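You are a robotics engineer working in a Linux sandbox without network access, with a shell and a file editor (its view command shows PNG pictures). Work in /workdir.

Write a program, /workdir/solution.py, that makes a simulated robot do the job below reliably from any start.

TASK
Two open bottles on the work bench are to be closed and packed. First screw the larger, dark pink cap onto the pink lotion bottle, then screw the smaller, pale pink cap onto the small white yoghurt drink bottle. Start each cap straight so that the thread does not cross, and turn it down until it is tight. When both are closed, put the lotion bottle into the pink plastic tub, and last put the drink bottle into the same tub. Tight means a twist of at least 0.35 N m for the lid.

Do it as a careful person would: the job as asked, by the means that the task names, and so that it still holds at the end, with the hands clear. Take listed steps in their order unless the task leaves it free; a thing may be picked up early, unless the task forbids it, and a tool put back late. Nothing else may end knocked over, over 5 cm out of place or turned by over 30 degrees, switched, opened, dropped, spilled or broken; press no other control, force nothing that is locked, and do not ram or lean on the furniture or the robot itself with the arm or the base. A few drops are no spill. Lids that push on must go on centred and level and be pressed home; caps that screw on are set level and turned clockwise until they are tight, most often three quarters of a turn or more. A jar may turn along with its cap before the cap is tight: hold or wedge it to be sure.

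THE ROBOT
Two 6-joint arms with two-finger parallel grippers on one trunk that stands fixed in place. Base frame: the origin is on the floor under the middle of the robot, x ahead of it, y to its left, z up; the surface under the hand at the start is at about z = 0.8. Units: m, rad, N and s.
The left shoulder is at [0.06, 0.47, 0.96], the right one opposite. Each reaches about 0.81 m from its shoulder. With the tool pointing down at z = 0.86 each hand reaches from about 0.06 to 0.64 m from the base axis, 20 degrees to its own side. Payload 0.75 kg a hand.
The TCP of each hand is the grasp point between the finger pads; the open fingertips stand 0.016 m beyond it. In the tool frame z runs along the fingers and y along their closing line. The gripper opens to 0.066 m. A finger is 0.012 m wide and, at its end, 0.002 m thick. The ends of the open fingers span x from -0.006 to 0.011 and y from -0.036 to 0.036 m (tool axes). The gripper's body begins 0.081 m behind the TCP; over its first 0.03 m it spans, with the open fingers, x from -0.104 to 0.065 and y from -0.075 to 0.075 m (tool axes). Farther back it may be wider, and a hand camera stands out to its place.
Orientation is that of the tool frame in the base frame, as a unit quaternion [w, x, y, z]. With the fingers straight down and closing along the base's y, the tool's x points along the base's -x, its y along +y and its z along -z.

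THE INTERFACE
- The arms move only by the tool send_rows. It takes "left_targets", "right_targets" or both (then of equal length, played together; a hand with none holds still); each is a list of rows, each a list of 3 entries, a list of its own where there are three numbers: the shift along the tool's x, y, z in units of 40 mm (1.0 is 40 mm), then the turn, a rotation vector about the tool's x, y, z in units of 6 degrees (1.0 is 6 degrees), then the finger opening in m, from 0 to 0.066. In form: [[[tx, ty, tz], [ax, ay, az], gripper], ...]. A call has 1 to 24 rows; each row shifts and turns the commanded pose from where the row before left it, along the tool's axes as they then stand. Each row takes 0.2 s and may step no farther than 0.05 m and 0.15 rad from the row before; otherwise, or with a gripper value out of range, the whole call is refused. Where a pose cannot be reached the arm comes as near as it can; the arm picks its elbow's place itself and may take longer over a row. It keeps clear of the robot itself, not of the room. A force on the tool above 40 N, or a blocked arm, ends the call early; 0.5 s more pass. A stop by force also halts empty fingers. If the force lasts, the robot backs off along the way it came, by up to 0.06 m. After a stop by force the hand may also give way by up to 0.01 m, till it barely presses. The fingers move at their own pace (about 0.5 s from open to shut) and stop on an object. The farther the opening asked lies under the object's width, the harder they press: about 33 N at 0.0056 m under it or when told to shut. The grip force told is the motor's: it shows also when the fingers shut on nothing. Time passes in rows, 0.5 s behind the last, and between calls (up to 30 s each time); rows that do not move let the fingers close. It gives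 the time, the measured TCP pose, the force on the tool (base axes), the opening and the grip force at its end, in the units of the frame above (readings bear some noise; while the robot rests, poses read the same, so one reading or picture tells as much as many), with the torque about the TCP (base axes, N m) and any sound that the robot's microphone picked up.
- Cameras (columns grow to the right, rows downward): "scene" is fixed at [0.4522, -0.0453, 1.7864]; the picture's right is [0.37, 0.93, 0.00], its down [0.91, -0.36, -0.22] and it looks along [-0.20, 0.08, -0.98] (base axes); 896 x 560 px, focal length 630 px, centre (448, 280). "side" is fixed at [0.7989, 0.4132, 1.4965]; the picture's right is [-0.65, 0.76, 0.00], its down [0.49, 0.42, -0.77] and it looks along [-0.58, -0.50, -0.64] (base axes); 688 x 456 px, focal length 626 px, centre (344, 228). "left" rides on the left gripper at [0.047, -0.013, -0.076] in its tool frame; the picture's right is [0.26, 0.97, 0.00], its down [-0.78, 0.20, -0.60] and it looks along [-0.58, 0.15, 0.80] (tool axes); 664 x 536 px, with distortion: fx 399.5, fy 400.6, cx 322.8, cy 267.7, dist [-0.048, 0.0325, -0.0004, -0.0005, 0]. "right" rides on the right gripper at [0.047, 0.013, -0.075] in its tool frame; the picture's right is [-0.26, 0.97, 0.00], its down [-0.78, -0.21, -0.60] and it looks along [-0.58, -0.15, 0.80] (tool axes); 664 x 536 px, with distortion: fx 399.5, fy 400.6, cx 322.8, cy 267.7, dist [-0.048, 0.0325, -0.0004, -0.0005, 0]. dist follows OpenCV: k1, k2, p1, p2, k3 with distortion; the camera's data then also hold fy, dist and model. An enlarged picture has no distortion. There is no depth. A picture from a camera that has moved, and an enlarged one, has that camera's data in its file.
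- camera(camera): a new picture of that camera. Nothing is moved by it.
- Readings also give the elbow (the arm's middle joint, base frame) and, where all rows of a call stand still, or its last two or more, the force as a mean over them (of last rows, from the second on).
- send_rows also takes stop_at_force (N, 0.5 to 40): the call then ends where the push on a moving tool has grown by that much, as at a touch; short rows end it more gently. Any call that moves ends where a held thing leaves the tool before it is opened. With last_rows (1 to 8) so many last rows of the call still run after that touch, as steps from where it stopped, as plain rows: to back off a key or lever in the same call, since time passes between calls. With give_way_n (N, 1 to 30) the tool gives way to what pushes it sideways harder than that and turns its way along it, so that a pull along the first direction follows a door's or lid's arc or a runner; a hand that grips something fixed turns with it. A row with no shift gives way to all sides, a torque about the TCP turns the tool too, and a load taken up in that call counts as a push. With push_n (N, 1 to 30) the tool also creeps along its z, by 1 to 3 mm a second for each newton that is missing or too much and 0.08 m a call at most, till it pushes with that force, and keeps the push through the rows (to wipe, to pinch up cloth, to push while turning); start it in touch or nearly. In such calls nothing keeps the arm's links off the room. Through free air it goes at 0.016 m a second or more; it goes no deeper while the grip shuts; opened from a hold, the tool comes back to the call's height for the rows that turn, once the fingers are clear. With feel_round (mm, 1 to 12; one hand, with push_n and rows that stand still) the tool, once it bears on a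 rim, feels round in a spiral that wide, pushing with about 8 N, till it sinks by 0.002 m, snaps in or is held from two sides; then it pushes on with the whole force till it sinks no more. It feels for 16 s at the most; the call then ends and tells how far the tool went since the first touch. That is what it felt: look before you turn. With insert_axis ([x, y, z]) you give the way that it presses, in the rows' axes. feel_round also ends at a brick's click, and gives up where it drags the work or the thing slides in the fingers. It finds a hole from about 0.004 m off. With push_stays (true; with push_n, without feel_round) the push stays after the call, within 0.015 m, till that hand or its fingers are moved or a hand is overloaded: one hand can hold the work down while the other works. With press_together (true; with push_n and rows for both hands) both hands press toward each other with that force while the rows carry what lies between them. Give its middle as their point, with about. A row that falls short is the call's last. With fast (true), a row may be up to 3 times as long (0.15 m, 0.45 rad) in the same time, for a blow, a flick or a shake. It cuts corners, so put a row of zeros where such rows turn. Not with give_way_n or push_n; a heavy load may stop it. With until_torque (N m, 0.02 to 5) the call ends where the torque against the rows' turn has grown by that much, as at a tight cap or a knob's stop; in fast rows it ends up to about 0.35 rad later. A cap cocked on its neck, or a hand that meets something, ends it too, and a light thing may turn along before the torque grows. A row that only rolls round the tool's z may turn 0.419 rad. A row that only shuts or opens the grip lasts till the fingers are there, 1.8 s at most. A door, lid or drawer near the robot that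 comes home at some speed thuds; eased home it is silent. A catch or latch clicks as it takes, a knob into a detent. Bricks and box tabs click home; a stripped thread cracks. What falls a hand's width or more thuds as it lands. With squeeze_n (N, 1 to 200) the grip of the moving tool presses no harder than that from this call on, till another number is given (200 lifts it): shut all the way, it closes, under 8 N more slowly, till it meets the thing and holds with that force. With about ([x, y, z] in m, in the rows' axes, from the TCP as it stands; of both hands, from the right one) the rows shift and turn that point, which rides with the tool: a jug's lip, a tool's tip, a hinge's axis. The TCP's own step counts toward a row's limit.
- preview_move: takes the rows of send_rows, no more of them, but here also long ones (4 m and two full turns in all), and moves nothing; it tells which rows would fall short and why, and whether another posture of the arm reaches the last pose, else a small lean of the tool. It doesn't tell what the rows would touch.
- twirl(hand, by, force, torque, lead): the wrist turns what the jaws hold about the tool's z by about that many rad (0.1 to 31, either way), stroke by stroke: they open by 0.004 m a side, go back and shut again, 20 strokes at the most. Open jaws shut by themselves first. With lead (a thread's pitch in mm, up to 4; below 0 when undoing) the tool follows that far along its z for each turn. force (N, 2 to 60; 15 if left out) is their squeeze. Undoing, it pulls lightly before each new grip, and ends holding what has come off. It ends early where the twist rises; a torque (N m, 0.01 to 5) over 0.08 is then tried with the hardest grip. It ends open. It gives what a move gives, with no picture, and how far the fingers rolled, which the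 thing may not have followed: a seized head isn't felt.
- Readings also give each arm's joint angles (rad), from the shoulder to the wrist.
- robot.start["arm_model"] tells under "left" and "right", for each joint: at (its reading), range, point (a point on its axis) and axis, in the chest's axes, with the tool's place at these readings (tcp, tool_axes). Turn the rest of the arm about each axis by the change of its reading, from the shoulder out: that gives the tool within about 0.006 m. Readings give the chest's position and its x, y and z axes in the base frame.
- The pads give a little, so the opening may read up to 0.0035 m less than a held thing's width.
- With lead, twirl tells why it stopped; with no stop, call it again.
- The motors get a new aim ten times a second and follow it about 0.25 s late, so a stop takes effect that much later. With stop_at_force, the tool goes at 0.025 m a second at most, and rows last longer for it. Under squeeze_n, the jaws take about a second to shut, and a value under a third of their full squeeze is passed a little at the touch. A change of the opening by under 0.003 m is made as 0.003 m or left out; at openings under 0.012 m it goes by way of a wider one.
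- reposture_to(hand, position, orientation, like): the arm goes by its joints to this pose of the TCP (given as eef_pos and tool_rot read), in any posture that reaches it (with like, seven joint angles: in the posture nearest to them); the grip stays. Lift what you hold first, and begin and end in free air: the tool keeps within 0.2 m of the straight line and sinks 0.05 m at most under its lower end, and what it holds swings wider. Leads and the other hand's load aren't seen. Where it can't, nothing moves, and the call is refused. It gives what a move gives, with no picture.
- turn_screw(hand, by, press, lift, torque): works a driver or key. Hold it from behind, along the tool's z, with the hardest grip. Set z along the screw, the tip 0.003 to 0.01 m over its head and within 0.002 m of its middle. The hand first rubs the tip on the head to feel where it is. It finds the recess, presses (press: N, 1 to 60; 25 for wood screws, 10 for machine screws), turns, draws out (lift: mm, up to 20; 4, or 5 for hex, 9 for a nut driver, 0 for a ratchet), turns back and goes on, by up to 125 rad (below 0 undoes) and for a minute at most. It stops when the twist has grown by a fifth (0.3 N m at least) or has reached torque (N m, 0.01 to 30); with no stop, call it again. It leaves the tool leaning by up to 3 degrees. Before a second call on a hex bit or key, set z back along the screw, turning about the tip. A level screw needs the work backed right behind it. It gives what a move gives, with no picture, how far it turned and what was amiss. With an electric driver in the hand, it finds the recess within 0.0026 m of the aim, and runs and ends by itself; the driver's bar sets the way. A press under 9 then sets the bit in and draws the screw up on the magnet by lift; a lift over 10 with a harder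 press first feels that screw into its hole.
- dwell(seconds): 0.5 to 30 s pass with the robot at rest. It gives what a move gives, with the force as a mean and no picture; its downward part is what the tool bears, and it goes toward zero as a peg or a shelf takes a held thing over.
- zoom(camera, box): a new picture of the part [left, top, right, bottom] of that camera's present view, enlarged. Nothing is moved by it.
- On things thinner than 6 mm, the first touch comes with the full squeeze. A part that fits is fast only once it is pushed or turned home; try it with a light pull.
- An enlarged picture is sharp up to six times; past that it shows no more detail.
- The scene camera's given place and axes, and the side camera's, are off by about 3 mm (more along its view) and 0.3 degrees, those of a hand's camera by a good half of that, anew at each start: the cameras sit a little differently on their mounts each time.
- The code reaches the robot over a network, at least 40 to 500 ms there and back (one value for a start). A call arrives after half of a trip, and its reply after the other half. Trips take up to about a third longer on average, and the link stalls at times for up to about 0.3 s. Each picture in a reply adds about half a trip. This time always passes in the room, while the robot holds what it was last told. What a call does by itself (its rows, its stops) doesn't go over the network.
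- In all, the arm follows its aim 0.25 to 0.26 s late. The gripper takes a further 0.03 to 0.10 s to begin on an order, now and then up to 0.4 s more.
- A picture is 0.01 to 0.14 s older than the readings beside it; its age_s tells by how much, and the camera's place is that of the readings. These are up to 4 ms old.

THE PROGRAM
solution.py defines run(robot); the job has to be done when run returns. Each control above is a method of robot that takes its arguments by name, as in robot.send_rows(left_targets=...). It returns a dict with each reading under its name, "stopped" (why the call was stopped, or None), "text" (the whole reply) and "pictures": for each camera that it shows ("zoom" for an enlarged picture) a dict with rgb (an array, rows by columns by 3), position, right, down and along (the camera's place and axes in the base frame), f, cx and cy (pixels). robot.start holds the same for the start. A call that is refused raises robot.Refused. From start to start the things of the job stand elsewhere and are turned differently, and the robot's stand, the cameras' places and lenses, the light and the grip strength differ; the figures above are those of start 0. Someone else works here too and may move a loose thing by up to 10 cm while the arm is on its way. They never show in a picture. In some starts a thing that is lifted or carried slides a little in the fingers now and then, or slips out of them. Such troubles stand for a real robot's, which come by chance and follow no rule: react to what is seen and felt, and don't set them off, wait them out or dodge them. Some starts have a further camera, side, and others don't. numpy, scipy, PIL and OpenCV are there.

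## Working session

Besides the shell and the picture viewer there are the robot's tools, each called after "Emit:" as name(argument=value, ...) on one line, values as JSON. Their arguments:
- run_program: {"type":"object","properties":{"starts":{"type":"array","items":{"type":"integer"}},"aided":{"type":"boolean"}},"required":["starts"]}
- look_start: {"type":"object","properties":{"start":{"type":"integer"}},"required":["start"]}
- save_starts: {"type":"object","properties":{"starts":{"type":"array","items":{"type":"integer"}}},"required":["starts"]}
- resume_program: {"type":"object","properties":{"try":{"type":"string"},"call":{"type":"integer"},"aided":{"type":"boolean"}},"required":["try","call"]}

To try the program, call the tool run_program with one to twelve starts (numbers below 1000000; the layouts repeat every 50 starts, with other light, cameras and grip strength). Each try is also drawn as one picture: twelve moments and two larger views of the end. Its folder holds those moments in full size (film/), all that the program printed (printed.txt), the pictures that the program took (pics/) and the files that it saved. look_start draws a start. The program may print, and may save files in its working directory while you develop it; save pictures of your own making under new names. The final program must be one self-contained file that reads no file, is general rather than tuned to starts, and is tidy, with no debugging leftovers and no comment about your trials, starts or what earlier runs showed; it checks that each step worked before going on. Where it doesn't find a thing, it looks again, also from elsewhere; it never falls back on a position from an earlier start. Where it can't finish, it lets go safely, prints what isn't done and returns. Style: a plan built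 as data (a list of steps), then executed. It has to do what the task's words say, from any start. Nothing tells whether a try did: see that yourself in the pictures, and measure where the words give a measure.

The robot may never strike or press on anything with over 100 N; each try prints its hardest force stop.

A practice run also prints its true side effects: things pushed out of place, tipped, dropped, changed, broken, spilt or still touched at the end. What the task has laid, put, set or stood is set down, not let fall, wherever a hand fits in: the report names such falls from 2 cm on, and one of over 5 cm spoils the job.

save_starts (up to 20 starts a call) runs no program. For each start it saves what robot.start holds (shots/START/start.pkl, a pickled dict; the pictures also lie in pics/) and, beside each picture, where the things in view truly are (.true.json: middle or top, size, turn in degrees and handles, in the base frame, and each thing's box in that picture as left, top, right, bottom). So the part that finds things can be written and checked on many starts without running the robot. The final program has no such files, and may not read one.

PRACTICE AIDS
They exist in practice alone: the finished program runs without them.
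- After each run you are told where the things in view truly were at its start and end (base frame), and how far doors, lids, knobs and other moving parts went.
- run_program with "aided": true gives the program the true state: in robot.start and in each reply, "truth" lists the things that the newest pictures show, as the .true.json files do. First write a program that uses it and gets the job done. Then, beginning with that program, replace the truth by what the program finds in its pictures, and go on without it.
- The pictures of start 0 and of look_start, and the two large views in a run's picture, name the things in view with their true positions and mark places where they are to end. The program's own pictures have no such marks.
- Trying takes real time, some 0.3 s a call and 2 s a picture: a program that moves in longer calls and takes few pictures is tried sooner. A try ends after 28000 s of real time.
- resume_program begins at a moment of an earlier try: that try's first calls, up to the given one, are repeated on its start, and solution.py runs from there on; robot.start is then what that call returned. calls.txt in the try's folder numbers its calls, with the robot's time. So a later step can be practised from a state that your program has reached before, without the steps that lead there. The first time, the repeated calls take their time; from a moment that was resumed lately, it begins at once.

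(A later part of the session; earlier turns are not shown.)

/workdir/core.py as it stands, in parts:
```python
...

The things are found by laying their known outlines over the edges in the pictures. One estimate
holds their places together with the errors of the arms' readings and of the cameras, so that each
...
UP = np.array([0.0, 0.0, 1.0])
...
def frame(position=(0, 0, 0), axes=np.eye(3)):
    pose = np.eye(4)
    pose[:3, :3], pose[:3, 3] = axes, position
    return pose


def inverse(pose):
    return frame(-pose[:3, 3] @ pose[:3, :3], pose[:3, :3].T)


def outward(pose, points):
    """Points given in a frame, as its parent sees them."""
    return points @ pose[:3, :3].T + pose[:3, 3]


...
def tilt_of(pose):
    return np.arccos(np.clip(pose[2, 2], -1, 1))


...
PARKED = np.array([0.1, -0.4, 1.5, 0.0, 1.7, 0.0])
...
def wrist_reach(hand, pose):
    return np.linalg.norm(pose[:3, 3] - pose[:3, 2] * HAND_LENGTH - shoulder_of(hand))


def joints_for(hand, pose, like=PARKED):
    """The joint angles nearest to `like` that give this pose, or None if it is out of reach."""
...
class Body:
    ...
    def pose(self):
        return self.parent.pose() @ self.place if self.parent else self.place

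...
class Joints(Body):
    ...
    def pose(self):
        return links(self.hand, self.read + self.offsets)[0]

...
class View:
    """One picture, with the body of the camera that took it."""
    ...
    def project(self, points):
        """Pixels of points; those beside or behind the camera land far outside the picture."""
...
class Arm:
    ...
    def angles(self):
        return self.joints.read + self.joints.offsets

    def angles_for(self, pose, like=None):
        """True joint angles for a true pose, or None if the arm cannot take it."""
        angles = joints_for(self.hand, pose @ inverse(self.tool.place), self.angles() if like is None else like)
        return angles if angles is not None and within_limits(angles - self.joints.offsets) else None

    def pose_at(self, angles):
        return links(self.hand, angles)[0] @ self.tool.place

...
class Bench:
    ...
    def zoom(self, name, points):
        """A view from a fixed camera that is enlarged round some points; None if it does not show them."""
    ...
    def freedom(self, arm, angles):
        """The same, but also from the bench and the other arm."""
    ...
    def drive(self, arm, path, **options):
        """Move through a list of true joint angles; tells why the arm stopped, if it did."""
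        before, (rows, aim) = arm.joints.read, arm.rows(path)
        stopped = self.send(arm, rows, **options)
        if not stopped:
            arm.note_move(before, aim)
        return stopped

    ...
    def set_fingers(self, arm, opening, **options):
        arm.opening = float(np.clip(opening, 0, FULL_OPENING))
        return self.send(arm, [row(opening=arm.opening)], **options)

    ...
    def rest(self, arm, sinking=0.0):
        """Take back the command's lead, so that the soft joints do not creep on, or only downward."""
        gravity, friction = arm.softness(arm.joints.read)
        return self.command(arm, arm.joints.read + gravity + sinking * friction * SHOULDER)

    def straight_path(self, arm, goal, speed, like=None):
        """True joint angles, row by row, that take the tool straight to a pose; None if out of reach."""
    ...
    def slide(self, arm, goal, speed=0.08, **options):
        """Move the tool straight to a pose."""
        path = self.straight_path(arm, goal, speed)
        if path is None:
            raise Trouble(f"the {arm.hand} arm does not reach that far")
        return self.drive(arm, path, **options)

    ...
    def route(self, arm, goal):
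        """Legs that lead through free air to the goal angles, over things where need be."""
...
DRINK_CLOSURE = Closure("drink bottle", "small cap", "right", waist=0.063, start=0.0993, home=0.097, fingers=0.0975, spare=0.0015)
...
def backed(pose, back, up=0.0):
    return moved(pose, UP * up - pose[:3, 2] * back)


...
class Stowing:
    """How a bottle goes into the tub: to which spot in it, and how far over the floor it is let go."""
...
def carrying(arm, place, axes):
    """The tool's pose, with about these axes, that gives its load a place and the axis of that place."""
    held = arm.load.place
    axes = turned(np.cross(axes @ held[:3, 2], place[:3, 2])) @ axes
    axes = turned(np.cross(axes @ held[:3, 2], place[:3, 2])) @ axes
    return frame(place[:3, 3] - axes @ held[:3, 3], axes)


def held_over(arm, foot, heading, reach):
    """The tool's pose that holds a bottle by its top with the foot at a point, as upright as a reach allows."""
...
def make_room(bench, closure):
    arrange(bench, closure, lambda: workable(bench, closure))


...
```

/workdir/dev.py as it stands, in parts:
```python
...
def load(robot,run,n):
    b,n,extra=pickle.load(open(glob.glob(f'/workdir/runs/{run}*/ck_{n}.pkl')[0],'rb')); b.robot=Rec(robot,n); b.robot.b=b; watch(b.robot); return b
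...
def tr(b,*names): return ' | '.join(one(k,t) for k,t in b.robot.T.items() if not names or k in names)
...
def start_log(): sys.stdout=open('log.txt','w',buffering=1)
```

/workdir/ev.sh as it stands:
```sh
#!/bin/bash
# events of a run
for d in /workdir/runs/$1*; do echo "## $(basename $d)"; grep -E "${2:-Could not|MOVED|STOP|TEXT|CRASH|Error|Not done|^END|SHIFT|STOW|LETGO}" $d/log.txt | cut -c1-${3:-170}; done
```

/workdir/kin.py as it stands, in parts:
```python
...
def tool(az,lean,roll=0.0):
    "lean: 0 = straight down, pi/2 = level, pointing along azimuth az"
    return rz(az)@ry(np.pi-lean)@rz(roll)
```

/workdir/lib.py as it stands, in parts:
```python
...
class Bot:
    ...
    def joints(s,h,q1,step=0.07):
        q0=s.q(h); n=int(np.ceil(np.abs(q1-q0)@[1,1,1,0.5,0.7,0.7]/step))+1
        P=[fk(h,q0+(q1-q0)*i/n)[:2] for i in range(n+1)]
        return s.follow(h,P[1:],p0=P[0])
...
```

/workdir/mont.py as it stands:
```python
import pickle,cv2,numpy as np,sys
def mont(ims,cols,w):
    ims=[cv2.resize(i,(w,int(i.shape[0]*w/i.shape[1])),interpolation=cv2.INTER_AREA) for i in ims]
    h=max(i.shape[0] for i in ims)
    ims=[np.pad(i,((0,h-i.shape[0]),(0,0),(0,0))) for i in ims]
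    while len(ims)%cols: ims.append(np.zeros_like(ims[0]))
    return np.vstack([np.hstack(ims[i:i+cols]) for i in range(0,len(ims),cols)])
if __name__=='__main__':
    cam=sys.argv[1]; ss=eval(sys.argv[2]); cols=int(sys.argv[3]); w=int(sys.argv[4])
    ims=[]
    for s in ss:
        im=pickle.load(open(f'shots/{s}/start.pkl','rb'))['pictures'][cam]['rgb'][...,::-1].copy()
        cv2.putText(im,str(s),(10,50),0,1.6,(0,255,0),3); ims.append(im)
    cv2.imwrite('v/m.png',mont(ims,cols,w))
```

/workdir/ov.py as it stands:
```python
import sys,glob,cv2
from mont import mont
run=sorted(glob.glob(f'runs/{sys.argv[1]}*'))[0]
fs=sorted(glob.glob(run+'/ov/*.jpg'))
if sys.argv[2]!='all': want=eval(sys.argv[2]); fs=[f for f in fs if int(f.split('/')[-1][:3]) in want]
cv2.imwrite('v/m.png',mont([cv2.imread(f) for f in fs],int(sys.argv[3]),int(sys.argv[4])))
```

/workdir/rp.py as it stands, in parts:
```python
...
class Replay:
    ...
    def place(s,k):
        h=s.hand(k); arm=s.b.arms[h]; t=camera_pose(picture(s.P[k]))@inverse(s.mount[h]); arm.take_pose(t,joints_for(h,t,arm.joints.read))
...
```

Emit:
run_program(starts=[1,5,97,7,8,9], aided=true)

```text
start 1: the program ran to its end; ended at 692 s after 484 calls; force stops 0; side effects: none; picture: runs/042_start1/film.png
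truly, at the start (base frame, m): lotion bottle middle [0.425, -0.037, 0.858], turned -82.0 degrees; yoghurt drink middle [0.428, -0.135, 0.851], turned 75.0 degrees; pink strainer tub top [0.538, -0.164, 0.804], turned -92.0 degrees; lid middle [0.3, -0.2, 0.805], turned -90.0 degrees; lid middle [0.3, 0.18, 0.81], turned -90.0 degrees; pink strainer tub middle [0.538, -0.164, 0.876], turned -92.0 degrees
truly, at the end (base frame, m): lotion bottle middle [0.547, -0.188, 0.862], turned -143.0 degrees; yoghurt drink middle [0.542, -0.127, 0.855], turned 41.0 degrees; pink strainer tub top [0.538, -0.164, 0.804], turned -92.0 degrees; takeaway cup middle [0.53, -0.49, 0.848], turned -90.0 degrees; lid middle [0.547, -0.188, 0.914], turned 97.0 degrees; sauce dish middle [0.32, -0.65, 0.812], turned -90.0 degrees; stiff noodle dough bar middle [0.5, 0.31, 0.821], turned -86.0 degrees
truly, parts that move: noodle press crank turns from 0 (shut) to 360 (open) degrees: 0 at the start, 0 to 0 on the way, 0 at the end; cake press lever turns from 0 (shut) to 44 (open) degrees: -0 at the start, -0 to -0 on the way, -0 at the end; cup sealer power switch turns from -10 (shut) to 10 (open) degrees: -10 at the start, -10 to -10 on the way, -10 at the end; cup sealer lever turns from 0 (shut) to 44 (open) degrees: -0 at the start, -0 to -0 on the way, -0 at the end; sesame mill drawer slides from 0 (shut) to 74 (open) mm: 0 at the start, 0 to 0 on the way, 0 at the end; sesame mill crank turns from 0 (shut) to 360 (open) degrees: -0 at the start, -0 to -0 on the way, -0 at the end; kitchen scale tare button slides from 0 (shut) to 2 (open) mm: -0 at the start, -0 to -0 on the way, -0 at the end

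start 5: the program ran to its end; ended at 533 s after 377 calls; force stops 0; side effects: none; picture: runs/042_start5/film.png
truly, at the start (base frame, m): lotion bottle middle [0.374, -0.032, 0.858], turned -9.0 degrees; yoghurt drink middle [0.292, -0.05, 0.851], turned -9.0 degrees; pink strainer tub top [0.618, -0.02, 0.804], turned -174.0 degrees; lid middle [0.3, 0.18, 0.81], turned -90.0 degrees; lid middle [0.3, -0.2, 0.805], turned -90.0 degrees; stiff noodle dough bar middle [0.5, 0.31, 0.821], turned -86.0 degrees
truly, at the end (base frame, m): lotion bottle middle [0.657, -0.009, 0.862], turned -47.0 degrees; yoghurt drink middle [0.601, -0.009, 0.855], turned -72.0 degrees; takeaway cup middle [0.53, -0.49, 0.848], turned -90.0 degrees; stiff noodle dough bar middle [0.5, 0.31, 0.821], turned -86.0 degrees; sauce dish middle [0.32, -0.65, 0.812], turned -90.0 degrees; noodle press crank middle [0.67, 0.464, 0.915], turned to 0.0 degrees (shut 0.0, open 360.0)
truly, parts that move: noodle press crank turns from 0 (shut) to 360 (open) degrees: 0 at the start, 0 to 0 on the way, 0 at the end; tea spoon drawer slides from 0 (shut) to 328 (open) mm: 0 at the start, 0 to 0 on the way, 0 at the end; cake press lever turns from 0 (shut) to 44 (open) degrees: -0 at the start, -0 to -0 on the way, -0 at the end; cup sealer power switch turns from -10 (shut) to 10 (open) degrees: -10 at the start, -10 to -10 on the way, -10 at the end; cup sealer lever turns from 0 (shut) to 44 (open) degrees: -0 at the start, -0 to -0 on the way, -0 at the end; sesame mill drawer slides from 0 (shut) to 74 (open) mm: 0 at the start, 0 to 0 on the way, 0 at the end; pastry tool drawer slides from 0 (shut) to 328 (open) mm: 0 at the start, 0 to 0 on the way, 0 at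 the end; sesame mill crank turns from 0 (shut) to 360 (open) degrees: -0 at the start, -0 to -0 on the way, -0 at the end

start 97: the program ran to its end; ended at 766 s after 481 calls; force stops 0; side effects: pink tub tipped; pink tub was pushed out of place; picture: runs/042_start97/film.png
truly, at the start (base frame, m): lotion bottle middle [0.318, 0.158, 0.858], turned 156.0 degrees; yoghurt drink middle [0.324, 0.034, 0.851], turned -75.0 degrees; pink strainer tub top [0.598, -0.033, 0.804], turned -173.0 degrees; lid middle [0.3, 0.23, 0.81], turned -90.0 degrees; sauce dish middle [0.32, -0.6, 0.812], turned -90.0 degrees; takeaway cup middle [0.53, -0.44, 0.848], turned -90.0 degrees; stiff noodle dough bar middle [0.5, 0.36, 0.821], turned -86.0 degrees; kitchen scale tare button middle [0.484, -0.655, 0.819], slid to -0.0 (shut 0.0, open 0.002); stiff noodle dough bar middle [0.555, 0.36, 0.821], turned -91.0 degrees
truly, at the end (base frame, m): lotion bottle middle [0.322, -0.214, 0.858], turned 120.0 degrees; yoghurt drink middle [0.38, -0.053, 0.851], turned -76.0 degrees; pink strainer tub top [0.575, -0.054, 0.842], turned -168.0 degrees; lid middle [0.322, -0.214, 0.91], turned -4.0 degrees; takeaway cup middle [0.53, -0.44, 0.848], turned -90.0 degrees; stiff noodle dough bar middle [0.5, 0.36, 0.821], turned -86.0 degrees; sauce dish middle [0.32, -0.6, 0.812], turned -90.0 degrees; noodle press crank middle [0.67, 0.514, 0.915], turned to 0.0 degrees (shut 0.0, open 360.0)
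truly, parts that move: kitchen scale tare button slides from 0 (shut) to 2 (open) mm: -0 at the start, -0 to -0 on the way, -0 at the end; cup sealer power switch turns from -10 (shut) to 10 (open) degrees: -10 at the start, -10 to -10 on the way, -10 at the end; cake press lever turns from 0 (shut) to 44 (open) degrees: -0 at the start, -0 to -0 on the way, -0 at the end; cup sealer lever turns from 0 (shut) to 44 (open) degrees: -0 at the start, -0 to -0 on the way, -0 at the end; sesame mill drawer slides from 0 (shut) to 74 (open) mm: 0 at the start, 0 to 0 on the way, 0 at the end; sesame mill crank turns from 0 (shut) to 360 (open) degrees: -0 at the start, -0 to -0 on the way, -0 at the end; tea spoon drawer slides from 0 (shut) to 328 (open) mm: 0 at the start, 0 to 0 on the way, 0 at the end; noodle press crank turns from 0 (shut) to 360 (open) degrees: 0 at the start, 0 to 0 on the way, 0 at the end

start 7: the program ran to its end; ended at 520 s after 376 calls; force stops 0; side effects: none; picture: runs/042_start7/film.png
truly, at the start (base frame, m): lotion bottle middle [0.397, 0.085, 0.858], turned -112.0 degrees; yoghurt drink middle [0.38, -0.191, 0.851], turned -153.0 degrees; pink strainer tub top [0.53, -0.11, 0.804], turned 180.0 degrees; lid middle [0.3, 0.18, 0.81], turned -90.0 degrees; lid middle [0.3, -0.2, 0.805], turned -90.0 degrees; pink strainer tub middle [0.53, -0.11, 0.876], turned 180.0 degrees; stiff noodle dough bar middle [0.5, 0.31, 0.821], turned -86.0 degrees; cup sealer lever middle [0.725, -0.25, 1.033], turned to -0.0 degrees (shut 0.0, open 44.0)
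truly, at the end (base frame, m): lotion bottle middle [0.556, -0.098, 0.862], turned -89.0 degrees; yoghurt drink middle [0.5, -0.109, 0.855], turned 170.0 degrees; pink strainer tub top [0.53, -0.11, 0.804], turned 180.0 degrees; takeaway cup middle [0.53, -0.49, 0.848], turned -90.0 degrees; stiff noodle dough bar middle [0.5, 0.31, 0.821], turned -86.0 degrees; sauce dish middle [0.32, -0.65, 0.812], turned -90.0 degrees; noodle press crank middle [0.67, 0.464, 0.915], turned to 0.0 degrees (shut 0.0, open 360.0)
truly, parts that move: cup sealer lever turns from 0 (shut) to 44 (open) degrees: -0 at the start, -0 to -0 on the way, -0 at the end; noodle press crank turns from 0 (shut) to 360 (open) degrees: 0 at the start, 0 to 0 on the way, 0 at the end; cake press lever turns from 0 (shut) to 44 (open) degrees: -0 at the start, -0 to -0 on the way, -0 at the end; cup sealer power switch turns from -10 (shut) to 10 (open) degrees: -10 at the start, -10 to -10 on the way, -10 at the end; sesame mill drawer slides from 0 (shut) to 74 (open) mm: 0 at the start, 0 to 0 on the way, 0 at the end; kitchen scale tare button slides from 0 (shut) to 2 (open) mm: -0 at the start, -0 to -0 on the way, -0 at the end; sesame mill crank turns from 0 (shut) to 360 (open) degrees: -0 at the start, -0 to -0 on the way, -0 at the end

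start 8: the program ran to its end; ended at 493 s after 324 calls; force stops 0; side effects: spilled 72 ml or g; something was spilt; picture: runs/042_start8/film.png
truly, at the start (base frame, m): lotion bottle middle [0.354, 0.027, 0.858], turned -141.0 degrees; yoghurt drink middle [0.44, 0.008, 0.851], turned 86.0 degrees; pink strainer tub top [0.551, -0.09, 0.804], turned 1.0 degrees; lid middle [0.3, 0.18, 0.81], turned -90.0 degrees; lid middle [0.3, -0.2, 0.805], turned -90.0 degrees; pink strainer tub middle [0.551, -0.09, 0.876], turned 1.0 degrees; stiff noodle dough bar middle [0.5, 0.31, 0.821], turned -86.0 degrees
truly, at the end (base frame, m): lotion bottle middle [0.329, 0.036, 0.858], turned -142.0 degrees; yoghurt drink middle [0.422, -0.159, 0.823], turned 46.0 degrees; pink strainer tub top [0.553, -0.091, 0.804], turned 2.0 degrees; takeaway cup middle [0.53, -0.49, 0.848], turned -90.0 degrees; sauce dish middle [0.32, -0.65, 0.812], turned -90.0 degrees; stiff noodle dough bar middle [0.5, 0.31, 0.821], turned -86.0 degrees; noodle press crank middle [0.67, 0.464, 0.915], turned to 0.0 degrees (shut 0.0, open 360.0)
truly, parts that move: pastry tool drawer slides from 0 (shut) to 328 (open) mm: 0 at the start, 0 to 0 on the way, 0 at the end; cake press lever turns from 0 (shut) to 44 (open) degrees: -0 at the start, -0 to -0 on the way, -0 at the end; cup sealer power switch turns from -10 (shut) to 10 (open) degrees: -10 at the start, -10 to -10 on the way, -10 at the end; noodle press crank turns from 0 (shut) to 360 (open) degrees: 0 at the start, 0 to 0 on the way, 0 at the end; sesame mill drawer slides from 0 (shut) to 74 (open) mm: 0 at the start, 0 to 0 on the way, 0 at the end; cup sealer lever turns from 0 (shut) to 44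 (open) degrees: -0 at the start, -0 to -0 on the way, -0 at the end; sesame mill crank turns from 0 (shut) to 360 (open) degrees: -0 at the start, -0 to -0 on the way, -0 at the end

start 9: the program ran to its end; ended at 523 s after 365 calls; force stops 0; side effects: none; picture: runs/042_start9/film.png
truly, at the start (base frame, m): lotion bottle middle [0.426, 0.046, 0.858], turned -143.0 degrees; yoghurt drink middle [0.279, -0.121, 0.851], turned -4.0 degrees; pink strainer tub top [0.522, -0.141, 0.804], turned 84.0 degrees; lid middle [0.3, 0.13, 0.81], turned -90.0 degrees; lid middle [0.3, -0.25, 0.805], turned -90.0 degrees; pink strainer tub middle [0.522, -0.141, 0.876], turned 84.0 degrees; stiff noodle dough bar middle [0.5, 0.26, 0.821], turned -86.0 degrees
truly, at the end (base frame, m): lotion bottle middle [0.535, -0.11, 0.862], turned 158.0 degrees; yoghurt drink middle [0.52, -0.178, 0.855], turned -96.0 degrees; pink strainer tub top [0.522, -0.141, 0.804], turned 84.0 degrees; takeaway cup middle [0.53, -0.54, 0.848], turned -90.0 degrees; noodle press crank middle [0.67, 0.413, 0.915], turned to 0.0 degrees (shut 0.0, open 360.0); lid middle [0.52, -0.178, 0.906], turned 74.0 degrees
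truly, parts that move: noodle press crank turns from 0 (shut) to 360 (open) degrees: 0 at the start, 0 to 0 on the way, 0 at the end; cake press lever turns from 0 (shut) to 44 (open) degrees: -0 at the start, -0 to -0 on the way, -0 at the end; pastry tool drawer slides from 0 (shut) to 328 (open) mm: 0 at the start, 0 to 0 on the way, 0 at the end; tea spoon drawer slides from 0 (shut) to 328 (open) mm: 0 at the start, 0 to 0 on the way, 0 at the end; cup sealer power switch turns from -10 (shut) to 10 (open) degrees: -10 at the start, -10 to -10 on the way, -10 at the end; noodle press roller turns from 0 (shut) to 360 (open) degrees: -0 at the start, -0 to -0 on the way, -0 at the end; cup sealer lever turns from 0 (shut) to 44 (open) degrees: -0 at the start, -0 to -0 on the way, -0 at the end; sesame mill crank turns from 0 (shut) to 360 (open) degrees: -0 at the start, -0 to -0 on the way, -0 at the end
```

```bash
cd /workdir; ./ev.sh 042 "Could not|MOVED|STOP|TEXT|CRASH|Error|Not done|^END|SHIFT|STOW" 180
```

```text
## 042_start1
  SHIFT lotion bottle left lean 35 from [432. -36.] to [390.  80.] call 7
  SHIFT drink bottle right lean 15 from [ 429. -137.] to [ 410. -140.] call 161
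  STOW right [-28.  -8.   4.] head 0 lean 29 gap 0 reach 0.565
  SHIFT lotion bottle left lean 15 from [393.  79.] to [390.  60.] call 374
  STOW right [35.  0.  4.] head 6 lean 17 gap 0 reach 0.565
END 484 690.9 cpu 53 lot 547,-188,804 y-143 t0 | dri 542,-127,804 y41 t0 | sma 542,-127,901 y98 t0 | lar 547,-188,904 y97 t0 | tub 538,-164,800 y-92 t0
## 042_start5
  SHIFT lotion bottle left lean 25 from [377. -34.] to [370.  80.] call 7
  STOW right [-35.  -8.   4.] head 31 lean 51 gap 20 reach 0.597
  STOW right [28. -8.  4.] head 26 lean 35 gap 10 reach 0.597
END 377 532.1 cpu 54 lot 657,-9,804 y-47 t0 | dri 601,-9,804 y-72 t0 | lar 657,-9,904 y140 t0 | sma 601,-9,901 y100 t0 | tub 619,-22,800 y-173 t0
## 042_start7
  STOW right [-28.  -8.   4.] head 82 lean 36 gap 0 reach 0.565
  STOW right [35.  0.  4.] head 3 lean 12 gap 0 reach 0.565
END 376 518.8 cpu 40 lot 556,-98,804 y-89 t0 | dri 500,-109,804 y170 t0 | lar 556,-98,904 y-177 t0 | sma 500,-109,901 y1 t0 | tub 530,-110,800 y180 t0
## 042_start8
  SHIFT lotion bottle left lean 15 from [350.  27.] to [330.  40.] call 7
  SHIFT drink bottle left lean 35 from [442.  10.] to [ 390. -100.] call 160
Could not take the small cap: the drink bottle is not where it was.
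Could not find the things: not to be seen: drink bottle.
Could not find the things: not to be seen: drink bottle.
  SHIFT drink bottle right lean 35 from [ 658. -205.] to [ 390. -200.] call 271
Could not take the small cap: the drink bottle is not where it was.
  SHIFT drink bottle right lean 35 from [ 658. -205.] to [ 390. -200.] call 286
Could not take the small cap: the drink bottle is not where it was.
  SHIFT drink bottle right lean 35 from [ 658. -205.] to [ 390. -200.] call 301
Could not take the small cap: the drink bottle is not where it was.
  SHIFT drink bottle right lean 35 from [ 658. -205.] to [ 390. -200.] call 316
Could not take the small cap: the drink bottle is not where it was.
Not done: find the things; take the small cap; hold the drink bottle; set the small cap level on the drink bottle; screw the small cap tight; let go of the drink bottle; put the lo
END 324 493.2 cpu 70 lot 329,36,800 y-142 t0 | dri 422,-159,798 y46 t90 | lar 329,36,900 y134 t0 | sma 300,-200,800 y-90 t0 | tub 553,-91,800 y2 t0
## 042_start9
  SHIFT lotion bottle left lean 15 from [434.  47.] to [390.  80.] call 7
  STOW right [28. -8.  4.] head -0 lean 29 gap 0 reach 0.565
  STOW right [-35.   0.   4.] head -12 lean 11 gap 0 reach 0.565
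END 365 521.8 cpu 38 lot 535,-110,804 y158 t0 | dri 520,-178,804 y-96 t0 | lar 535,-110,904 y102 t0 | sma 520,-178,901 y74 t0 | tub 522,-141,800 y84 t0
## 042_start97
  SHIFT drink bottle right lean 15 from [319.  36.] to [370. -40.] call 5
  SHIFT lotion bottle left lean 15 from [309. 156.] to [310. 140.] call 28
  SHIFT drink bottle right lean 15 from [374. -38.] to [370. -60.] call 181
  STOW right [28. -8.  4.] head 19 lean 34 gap 0 reach 0.597
Could not put the lotion bottle into the tub: the right arm does not reach into the tub.
Could not find the things: not to be seen: tub.
Could not find the things: not to be seen: tub.
Could not find the things: not to be seen: tub.
Could not find the things: not to be seen: tub.
Could not find the things: not to be seen: tub.
  [472] MOVED tub 598,-33,800 y-173 t0 -> tub 588,-116,789 y-168 t62
Not done: find the things; put the lotion bottle into the tub; put the drink bottle into the tub.
END 481 765.6 cpu 175 lot 322,-214,800 y120 t0 | dri 380,-53,800 y-76 t0 | lar 322,-214,900 y-4 t0 | sma 380,-53,897 y128 t0 | tub 588,-116,789 y-168 t62
```

```bash
cd /workdir; awk '/SHIFT drink/{f=1} f' runs/042_start8/log.txt | cut -c1-200 | head -24; sed -n 158,190p runs/042_start8/calls.txt | tr '\n' ';'; echo; awk '/STOW/{f=1} f' runs/042_start97/log.txt | cut -c1-200 | head -30; python3 ov.py 042_start8 "range(160,186)" 4 480
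```

```text
  SHIFT drink bottle left lean 35 from [442.  10.] to [ 390. -100.] call 160
  162_left dri:0.91/1.00/1.00 lar:0.96/1.00/1.00 tub:0.97/1.00/0.94 sma:0.97/1.00/0.58 lot:0.96/1.00/0.20 
  165_left tub:0.94/1.00/0.57 dri:0.91/1.00/0.47 
  170_left dri:0.90/1.00/0.57 tub:0.87/1.00/0.49 
  173_left dri:0.90/1.00/0.64 tub:1.00/1.00/0.31 
  178_left dri:0.91/1.00/0.52 tub:0.95/1.00/0.27 
  181_left dri:0.88/1.00/0.53 tub:0.71/1.00/0.37 
  LETGO est [ 393. -104.  800.] t1 true dri 391,-104,800 y86 t0
  186_left tub:0.73/1.00/0.61 dri:0.30/0.50/0.38 
Could not take the small cap: the drink bottle is not where it was.
=== take the hands away call 186 t 251.9
=== find the things call 192 t 262.4
  195_scene tub:0.99/0.99/1.00 dri:0.23/0.61/1.00 lar:0.91/1.00/1.00 sma:0.90/1.00/1.00 lot:0.83/1.00/0.47 
  195_scene search drink bottle -  true 422,-159,798 y46 t90
  196_side tub:0.81/1.00/1.00 lar:0.84/1.00/1.00 sma:0.97/1.00/1.00 dri:0.25/0.54/0.63 lot:0.73/1.00/0.74 
  196_side search drink bottle -  true 422,-159,798 y46 t90
  197_scene tub:0.96/1.00/1.00 dri:0.36/0.62/1.00 lar:0.94/0.99/1.00 sma:1.00/1.00/1.00 lot:0.71/1.00/0.44 
  197_scene search drink bottle -  true 422,-159,798 y46 t90
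  198_side tub:0.81/1.00/1.00 lar:0.73/1.00/1.00 sma:0.98/1.00/1.00 dri:0.21/0.00/0.69 lot:0.71/1.00/0.72 
  198_side search drink bottle -  true 422,-159,798 y46 t90
  201_left lar:0.83/1.00/1.00 sma:0.87/1.00/0.71 tub:0.95/1.00/0.71 lot:0.81/1.00/0.66 
  201_left search drink bottle -  true 422,-159,798 y46 t90
  205_right dri:0.16/0.57/1.00 sma:0.92/1.00/1.00 tub:0.86/1.00/0.95 lot:0.76/1.00/0.59 lar:0.33/1.00/0.11 
  205_right search drink bottle -  true 422,-159,798 y46 t90
158 213.8 s send_rows;159 215.5 s send_rows;160 219.2 s reposture_to;161 224.1 s send_rows;162 224.3 s camera;163 225.8 s send_rows;164 227.9 s send_rows;165 228.1 s camera;166 230.1 s send_rows;167 231.0 s send_rows;168 231.8 s send_rows;169 232.7 s send_rows;170 232.9 s camera;171 234.7 s send_rows;172 235.6 s send_rows;173 235.7 s camera;174 236.9 s send_rows;175 238.5 s send_rows;176 239.4 s send_rows;177 240.3 s send_rows;178 240.4 s camera;179 244.8 s send_rows;180 245.7 s send_rows;181 245.8 s camera;182 247.8 s send_rows;183 248.7 s send_rows;184 249.8 s send_rows;185 251.9 s send_rows;186 252.1 s camera;187 253.3 s send_rows;188 254.2 s send_rows;189 255.1 s send_rows;190 256.0 s send_rows;
  STOW right [28. -8.  4.] head 19 lean 34 gap 0 reach 0.597
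  331_right lar:0.89/0.42/1.00 lot:0.72/1.00/0.72 sma:1.00/1.00/0.12 dri:0.80/1.00/0.14 
  334_right lar:0.95/0.76/1.00 lot:0.94/1.00/0.18 
  338_right lar:0.81/0.69/1.00 lot:0.90/1.00/0.22 
  342_right lar:0.85/0.75/1.00 lot:0.80/1.00/0.28 
  346_right lar:0.92/0.83/0.62 lot:0.82/1.00/0.29 
  352_right lar:0.68/0.99/0.62 lot:0.95/1.00/0.30 
  353_scene tub:1.00/0.98/0.55 
  354_side sma:0.83/1.00/0.83 tub:0.69/1.00/0.98 lot:0.93/1.00/0.83 dri:0.86/1.00/0.45 
Could not put the lotion bottle into the tub: the right arm does not reach into the tub.
=== take the hands away call 354 t 464.9
=== find the things call 360 t 482.5
  363_scene sma:0.83/1.00/1.00 tub:0.02/0.40/0.93 dri:0.87/0.85/0.74 
  363_scene search tub -  true 598,-33,800 y-173 t0
  364_side tub:0.05/0.44/1.00 sma:0.71/1.00/1.00 dri:0.75/1.00/0.80 
  364_side search tub -  true 598,-33,800 y-173 t0
  365_scene sma:0.83/1.00/1.00 tub:0.02/0.40/0.91 dri:0.57/0.94/0.71 lot:0.77/0.96/0.58 lar:0.78/1.00/0.32 
  365_scene search tub -  true 598,-33,800 y-173 t0
  366_side tub:0.08/0.44/1.00 sma:0.74/1.00/1.00 lot:0.75/0.95/0.82 dri:0.75/1.00/0.78 lar:0.90/1.00/0.41 
  366_side search tub -  true 598,-33,800 y-173 t0
  369_left tub:0.07/0.46/1.00 dri:0.95/1.00/0.32 
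  369_left search tub -  true 598,-33,800 y-173 t0
  373_left tub:0.08/0.50/1.00 sma:0.83/1.00/1.00 dri:0.92/1.00/0.74 
  373_left search tub -  true 598,-33,800 y-173 t0
  377_left  
  377_left search tub -  true 598,-33,800 y-173 t0
Could not find the things: not to be seen: tub.
=== take the hands away call 378 t 532.8
=== find the things call 382 t 536.0
  385_scene sma:0.93/1.00/0.89 tub:0.04/0.42/0.93 dri:0.87/0.86/0.74 
```

View /workdir/v/m.png

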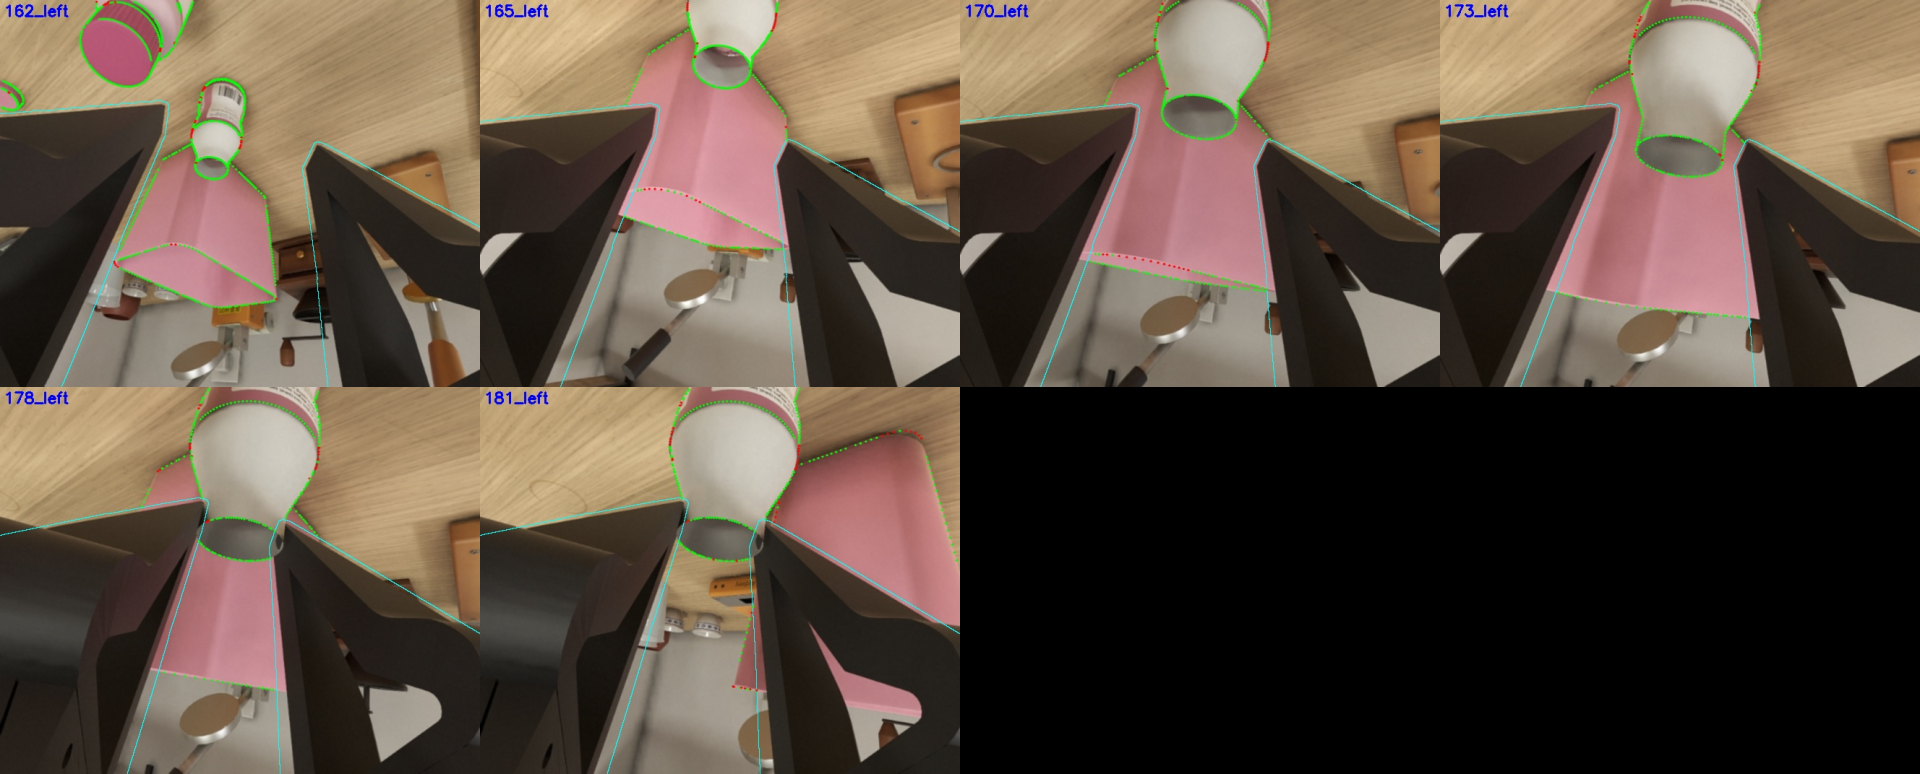

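```bash
cd /workdir; python3 ov.py 042_start8 "[186,195]" 2 640; cp v/m.png v/a.png; python3 ov.py 042_start97 "[352,353,354,363,364]" 3 560; python3 -c "
import cv2,numpy as np
a=cv2.imread('v/a.png');b=cv2.imread('v/m.png');a=np.pad(a,((0,0),(0,b.shape[1]-a.shape[1]),(0,0)));cv2.imwrite('v/m.png',np.vstack([a,b]))"; sed -n 346,362p runs/042_start97/calls.txt | tr '\n' ';'
```

```text
346 446.8 s camera;347 449.4 s send_rows;348 458.5 s send_rows;349 460.1 s send_rows;350 462.5 s send_rows;351 464.9 s send_rows;352 465.0 s camera;353 465.3 s zoom;354 465.7 s zoom;355 466.8 s send_rows;356 467.6 s send_rows;357 468.4 s send_rows;358 475.5 s send_rows;359 478.1 s send_rows;360 482.5 s send_rows;361 483.5 s send_rows;362 484.9 s send_rows;
```

View /workdir/v/m.png

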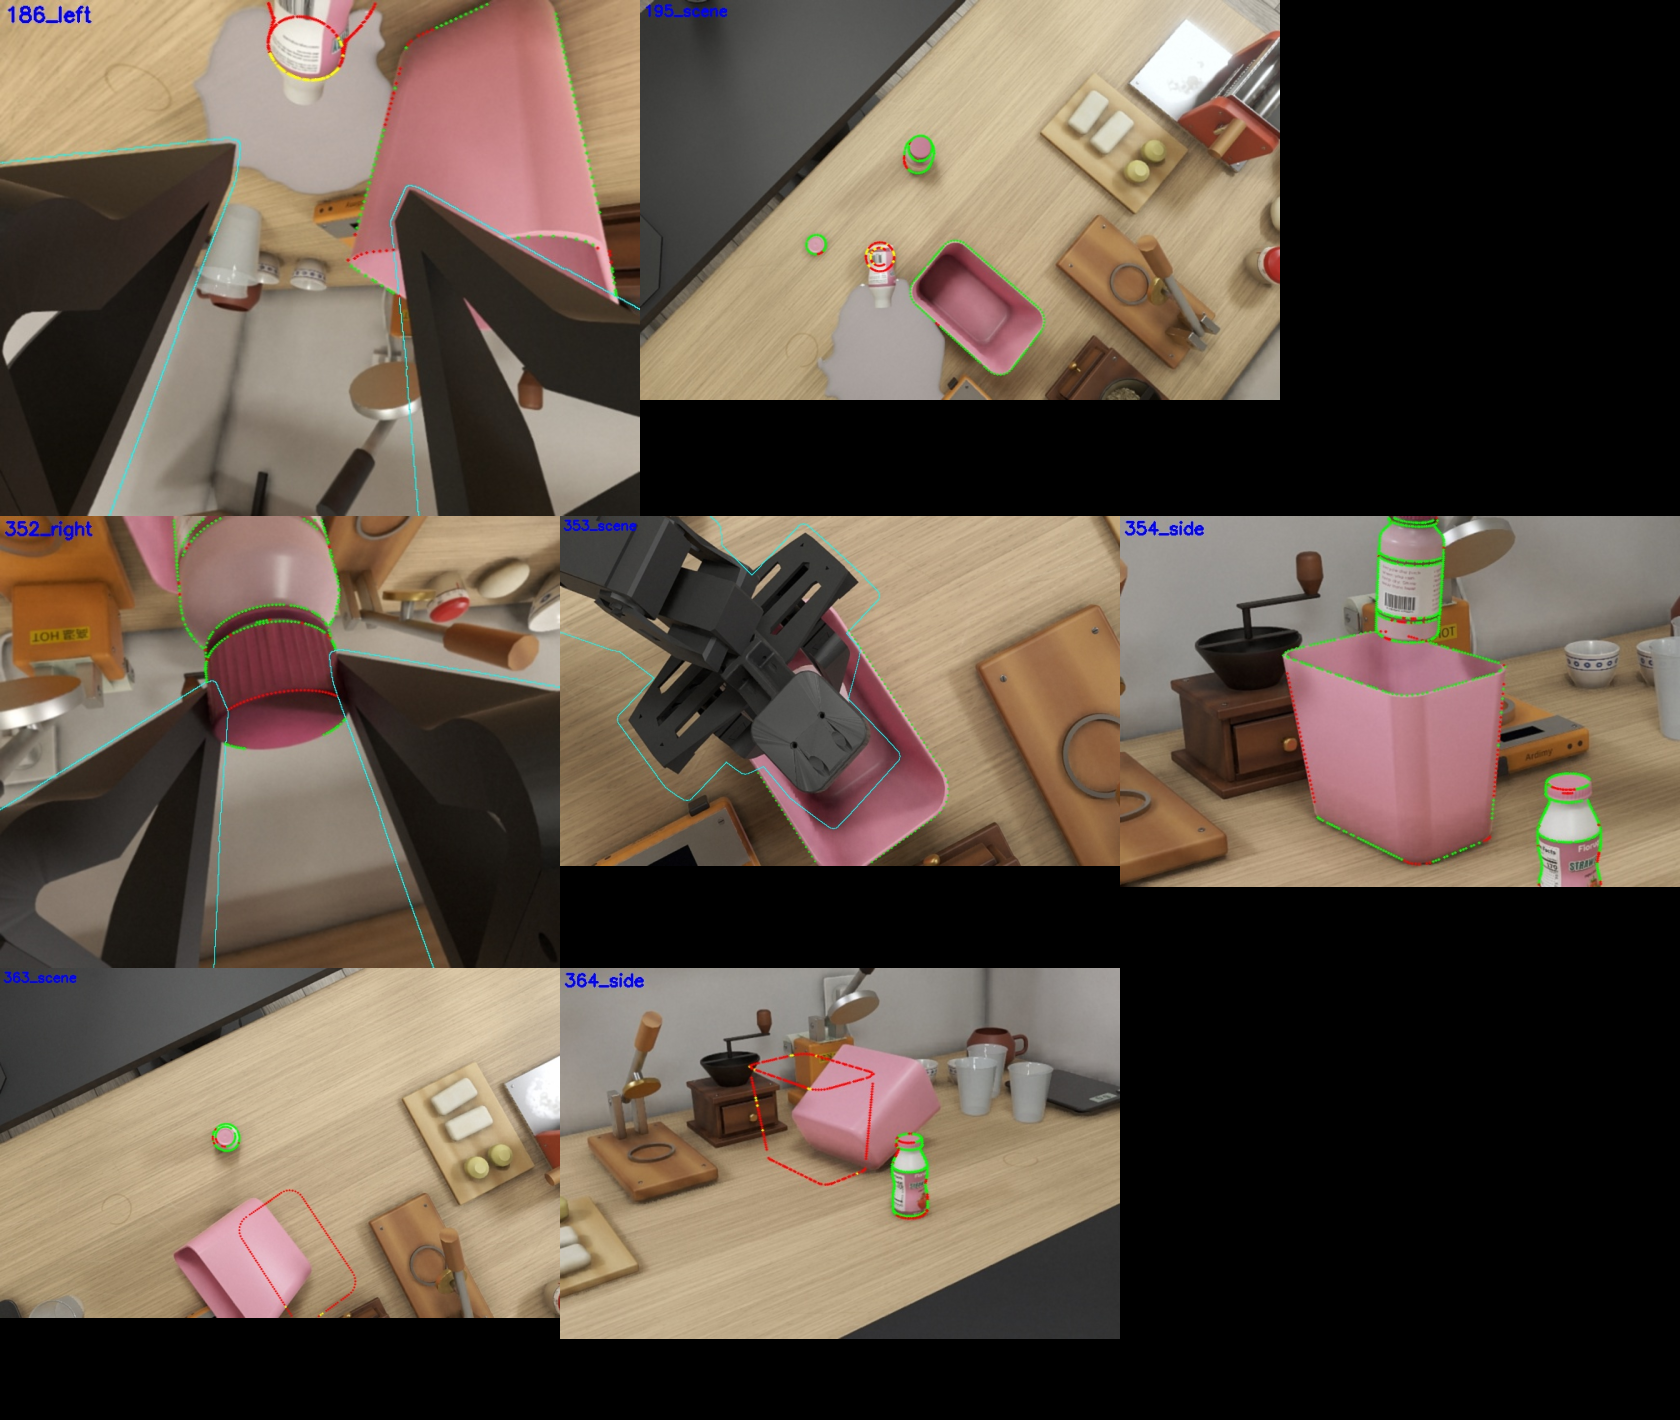

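```bash
cd /workdir; cat > d1.py <<'E'
from dbg import *
import core
b,n,_=pickle.load(open('runs/042_start97/ck_354.pkl','rb'))
arm=b.arms['right']; bot=b.things['lotion bottle']; tub=b.things['tub']
print('angles',arm.angles(),'read',arm.joints.read,'off',arm.joints.offsets,'reach',wrist_reach('right',arm.pose()))
print('foot',bot.pose()[:3,3],np.degrees(tilt_of(bot.pose())),'tub',tub.pose()[:3,3],'held',arm.load.place.round(3))
way=Stowing(0,arm,np.array([.028,-.008,.004]),np.radians(19),np.radians(34),0,0.597)
for h in(0.177,0.11,0.05,0.014,0):
    foot=outward(tub.pose(),way.spot+UP*h); p=held_over(arm,foot,way.heading,way.reach+0.025*h)
    print(h,wrist_reach('right',p),wrist_reach('right',p@inverse(arm.tool.place)),joints_for('right',p@inverse(arm.tool.place)),arm.angles_for(p,PARKED))
print('freedom',b.freedom(arm,arm.angles()))
for leg in b.route(arm,PARKED):
    print('leg',len(leg),leg[-1])
    for a in leg[::3]: print('   ',(arm.pose_at(a)@arm.load.place)[:3,3]*1e3,round(b.freedom(arm,a)*1e3))
E
python3 d1.py
```

```text
angles [ 0.82  0.77  0.39 -0.33  1.33  0.47] read [ 0.83  0.76  0.39 -0.31  1.28  0.5 ] off [-0.    0.01 -0.   -0.02  0.06 -0.03] reach 0.5987256178681051
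foot [ 0.56 -0.04  0.98] 7.476405112233103 tub [ 0.59 -0.04  0.8 ] held [[-0.32 -0.76 -0.57  0.07]
 [-0.92  0.39  0.01 -0.  ]
 [ 0.21  0.52 -0.82  0.1 ]
 [ 0.    0.    0.    1.  ]]
0.177 0.6014241997577178 0.6058051198133337 None None
0.11 0.5997490298929057 0.6040997376043191 None None
0.05 0.5868780414760079 0.5910028397658833 [ 0.79  0.84  0.64 -0.28  1.13  0.51] [ 0.79  0.84  0.64 -0.28  1.13  0.51]
0.014 0.5768810849833301 0.5807898241257318 [ 0.79  0.83  0.77 -0.3   1.01  0.55] [ 0.79  0.83  0.77 -0.3   1.01  0.55]
0 0.5735568269008166 0.5773757682114921 [ 0.79  0.84  0.81 -0.31  0.97  0.56] [ 0.79  0.84  0.81 -0.31  0.97  0.56]
freedom 0.04171424847619574
leg 9 [ 0.82  0.45  0.35 -0.33  1.69  0.47]
    [554.97 -39.82 994.5 ] 51
    [ 524.63  -71.44 1058.04] 103
    [ 487.77 -107.4  1115.26] 165
leg 10 [ 0.82  0.5   0.95 -0.33  1.04  0.47]
    [ 473.49 -121.53 1133.08] 185
    [ 505.8   -92.45 1078.69] 126
    [ 526.68  -68.72 1016.26] 61
    [534.49 -54.01 959.97] 12
leg 19 [ 0.1 -0.4  1.5  0.   1.7  0. ]
    [535.55 -69.27 965.97] 15
    [ 530.22 -158.64  999.31] 58
    [ 506.45 -241.3  1027.78] 227
    [ 466.96 -313.83 1051.05] 249
    [ 415.06 -373.64 1068.86] 266
    [ 354.42 -419.04 1080.96] 277
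    [ 299.95 -445.31 1086.6 ] 272
```

```bash
cd /workdir; grep "=== take the small" runs/042_start8/log.txt | head -1; cat > solution.py <<'E'
import sys; sys.path.insert(0,'/workdir')
from dev import *
from core import *
def run(robot):
    start_log(); b=load(robot,'042_start8',160)
    def set_down(b,arm,spot):
        thing=arm.load
        def rep(t):
            r=b.robot.zoom(camera='side',box=box); cv2.imwrite(f'ov/{b.robot.n}_{t}.jpg',r['pictures']['zoom']['rgb'][...,::-1])
            print(t,b.robot.n,'tcp',(arm.pose()[:3,3]*1e3).round(1),'foot',((arm.pose()@held)[:3,3]*1e3).round(1),'w',arm.width,'F',arm.force,'M',arm.moment,'q',arm.joints.read.round(3),'lead',(arm.aim-arm.joints.read).round(3),tr(b,'dri'))
        held=thing.place.copy(); v=View(b.fixed['side'],b.cameras['side'],b.wood['side']); c=v.project(spot+UP*0.08); box=[int(x) for x in(*(c-70),*(c+70))]
        rep('before')
        b.slide(arm, carrying(arm, frame(spot - UP * 0.003), arm.pose()[:3, :3]), speed=0.02); rep('down')
        b.rest(arm); rep('rest'); arm.load=None
        b.set_fingers(arm,arm.width+0.018); rep('open')
        path=b.straight_path(arm,backed(arm.pose(),0.05,0.02),0.08)
        for k in range(len(path)): b.drive(arm,path[k:k+1]); rep('back')
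        raise SystemExit
    core.set_down=set_down
    try: make_room(b,DRINK_CLOSURE)
    except SystemExit: pass
E
```

```text
=== take the small cap call 160 t 219.2
```

Emit:
resume_program(try="042_start8", call=160, aided=true)

```text
start 8: the program ran to its end; ended at 257 s after 39 calls; force stops 0; side effects: none; picture: runs/043_start8/film.png
truly, at the start (base frame, m): lotion bottle middle [0.354, 0.027, 0.858], turned -141.0 degrees; yoghurt drink middle [0.44, 0.008, 0.851], turned 86.0 degrees; pink strainer tub top [0.551, -0.09, 0.804], turned 1.0 degrees; lid middle [0.3, 0.18, 0.81], turned -90.0 degrees; lid middle [0.3, -0.2, 0.805], turned -90.0 degrees; pink strainer tub middle [0.551, -0.09, 0.876], turned 1.0 degrees; stiff noodle dough bar middle [0.5, 0.31, 0.821], turned -86.0 degrees
truly, at the end (base frame, m): lotion bottle middle [0.329, 0.036, 0.858], turned -142.0 degrees; yoghurt drink middle [0.388, -0.102, 0.851], turned 86.0 degrees; pink strainer tub top [0.551, -0.09, 0.804], turned 1.0 degrees; lid middle [0.329, 0.036, 0.91], turned 134.0 degrees; pink strainer tub middle [0.551, -0.09, 0.876], turned 1.0 degrees; lid middle [0.3, -0.2, 0.805], turned -90.0 degrees; cup sealer power switch middle [0.627, -0.205, 0.817], turned to -10.0 degrees (shut -10.0, open 10.0); cup sealer lever middle [0.725, -0.25, 1.033], turned to -0.0 degrees (shut 0.0, open 44.0); cake press lever middle [0.726, 0.12, 0.977], turned to -0.0 degrees (shut 0.0, open 44.0); takeaway cup middle [0.53, -0.49, 0.848], turned -90.0 degrees; stiff noodle dough bar middle [0.5, 0.31, 0.821], turned -86.0 degrees; sauce dish middle [0.32, -0.65, 0.812], turned -90.0 degrees; sesame mill drawer middle [0.794, -0.05, 0.835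], slid to 0.0 (shut 0.0, open 0.074)
truly, parts that move: pastry tool drawer slides from 0 (shut) to 328 (open) mm: 0 at the start, 0 to 0 on the way, 0 at the end; cake press lever turns from 0 (shut) to 44 (open) degrees: -0 at the start, -0 to -0 on the way, -0 at the end; cup sealer power switch turns from -10 (shut) to 10 (open) degrees: -10 at the start, -10 to -10 on the way, -10 at the end; noodle press crank turns from 0 (shut) to 360 (open) degrees: 0 at the start, 0 to 0 on the way, 0 at the end; sesame mill drawer slides from 0 (shut) to 74 (open) mm: 0 at the start, 0 to 0 on the way, 0 at the end; cup sealer lever turns from 0 (shut) to 44 (open) degrees: -0 at the start, -0 to -0 on the way, -0 at the end; sesame mill crank turns from 0 (shut) to 360 (open) degrees: -0 at the start, -0 to -0 on the way, -0 at the end
```

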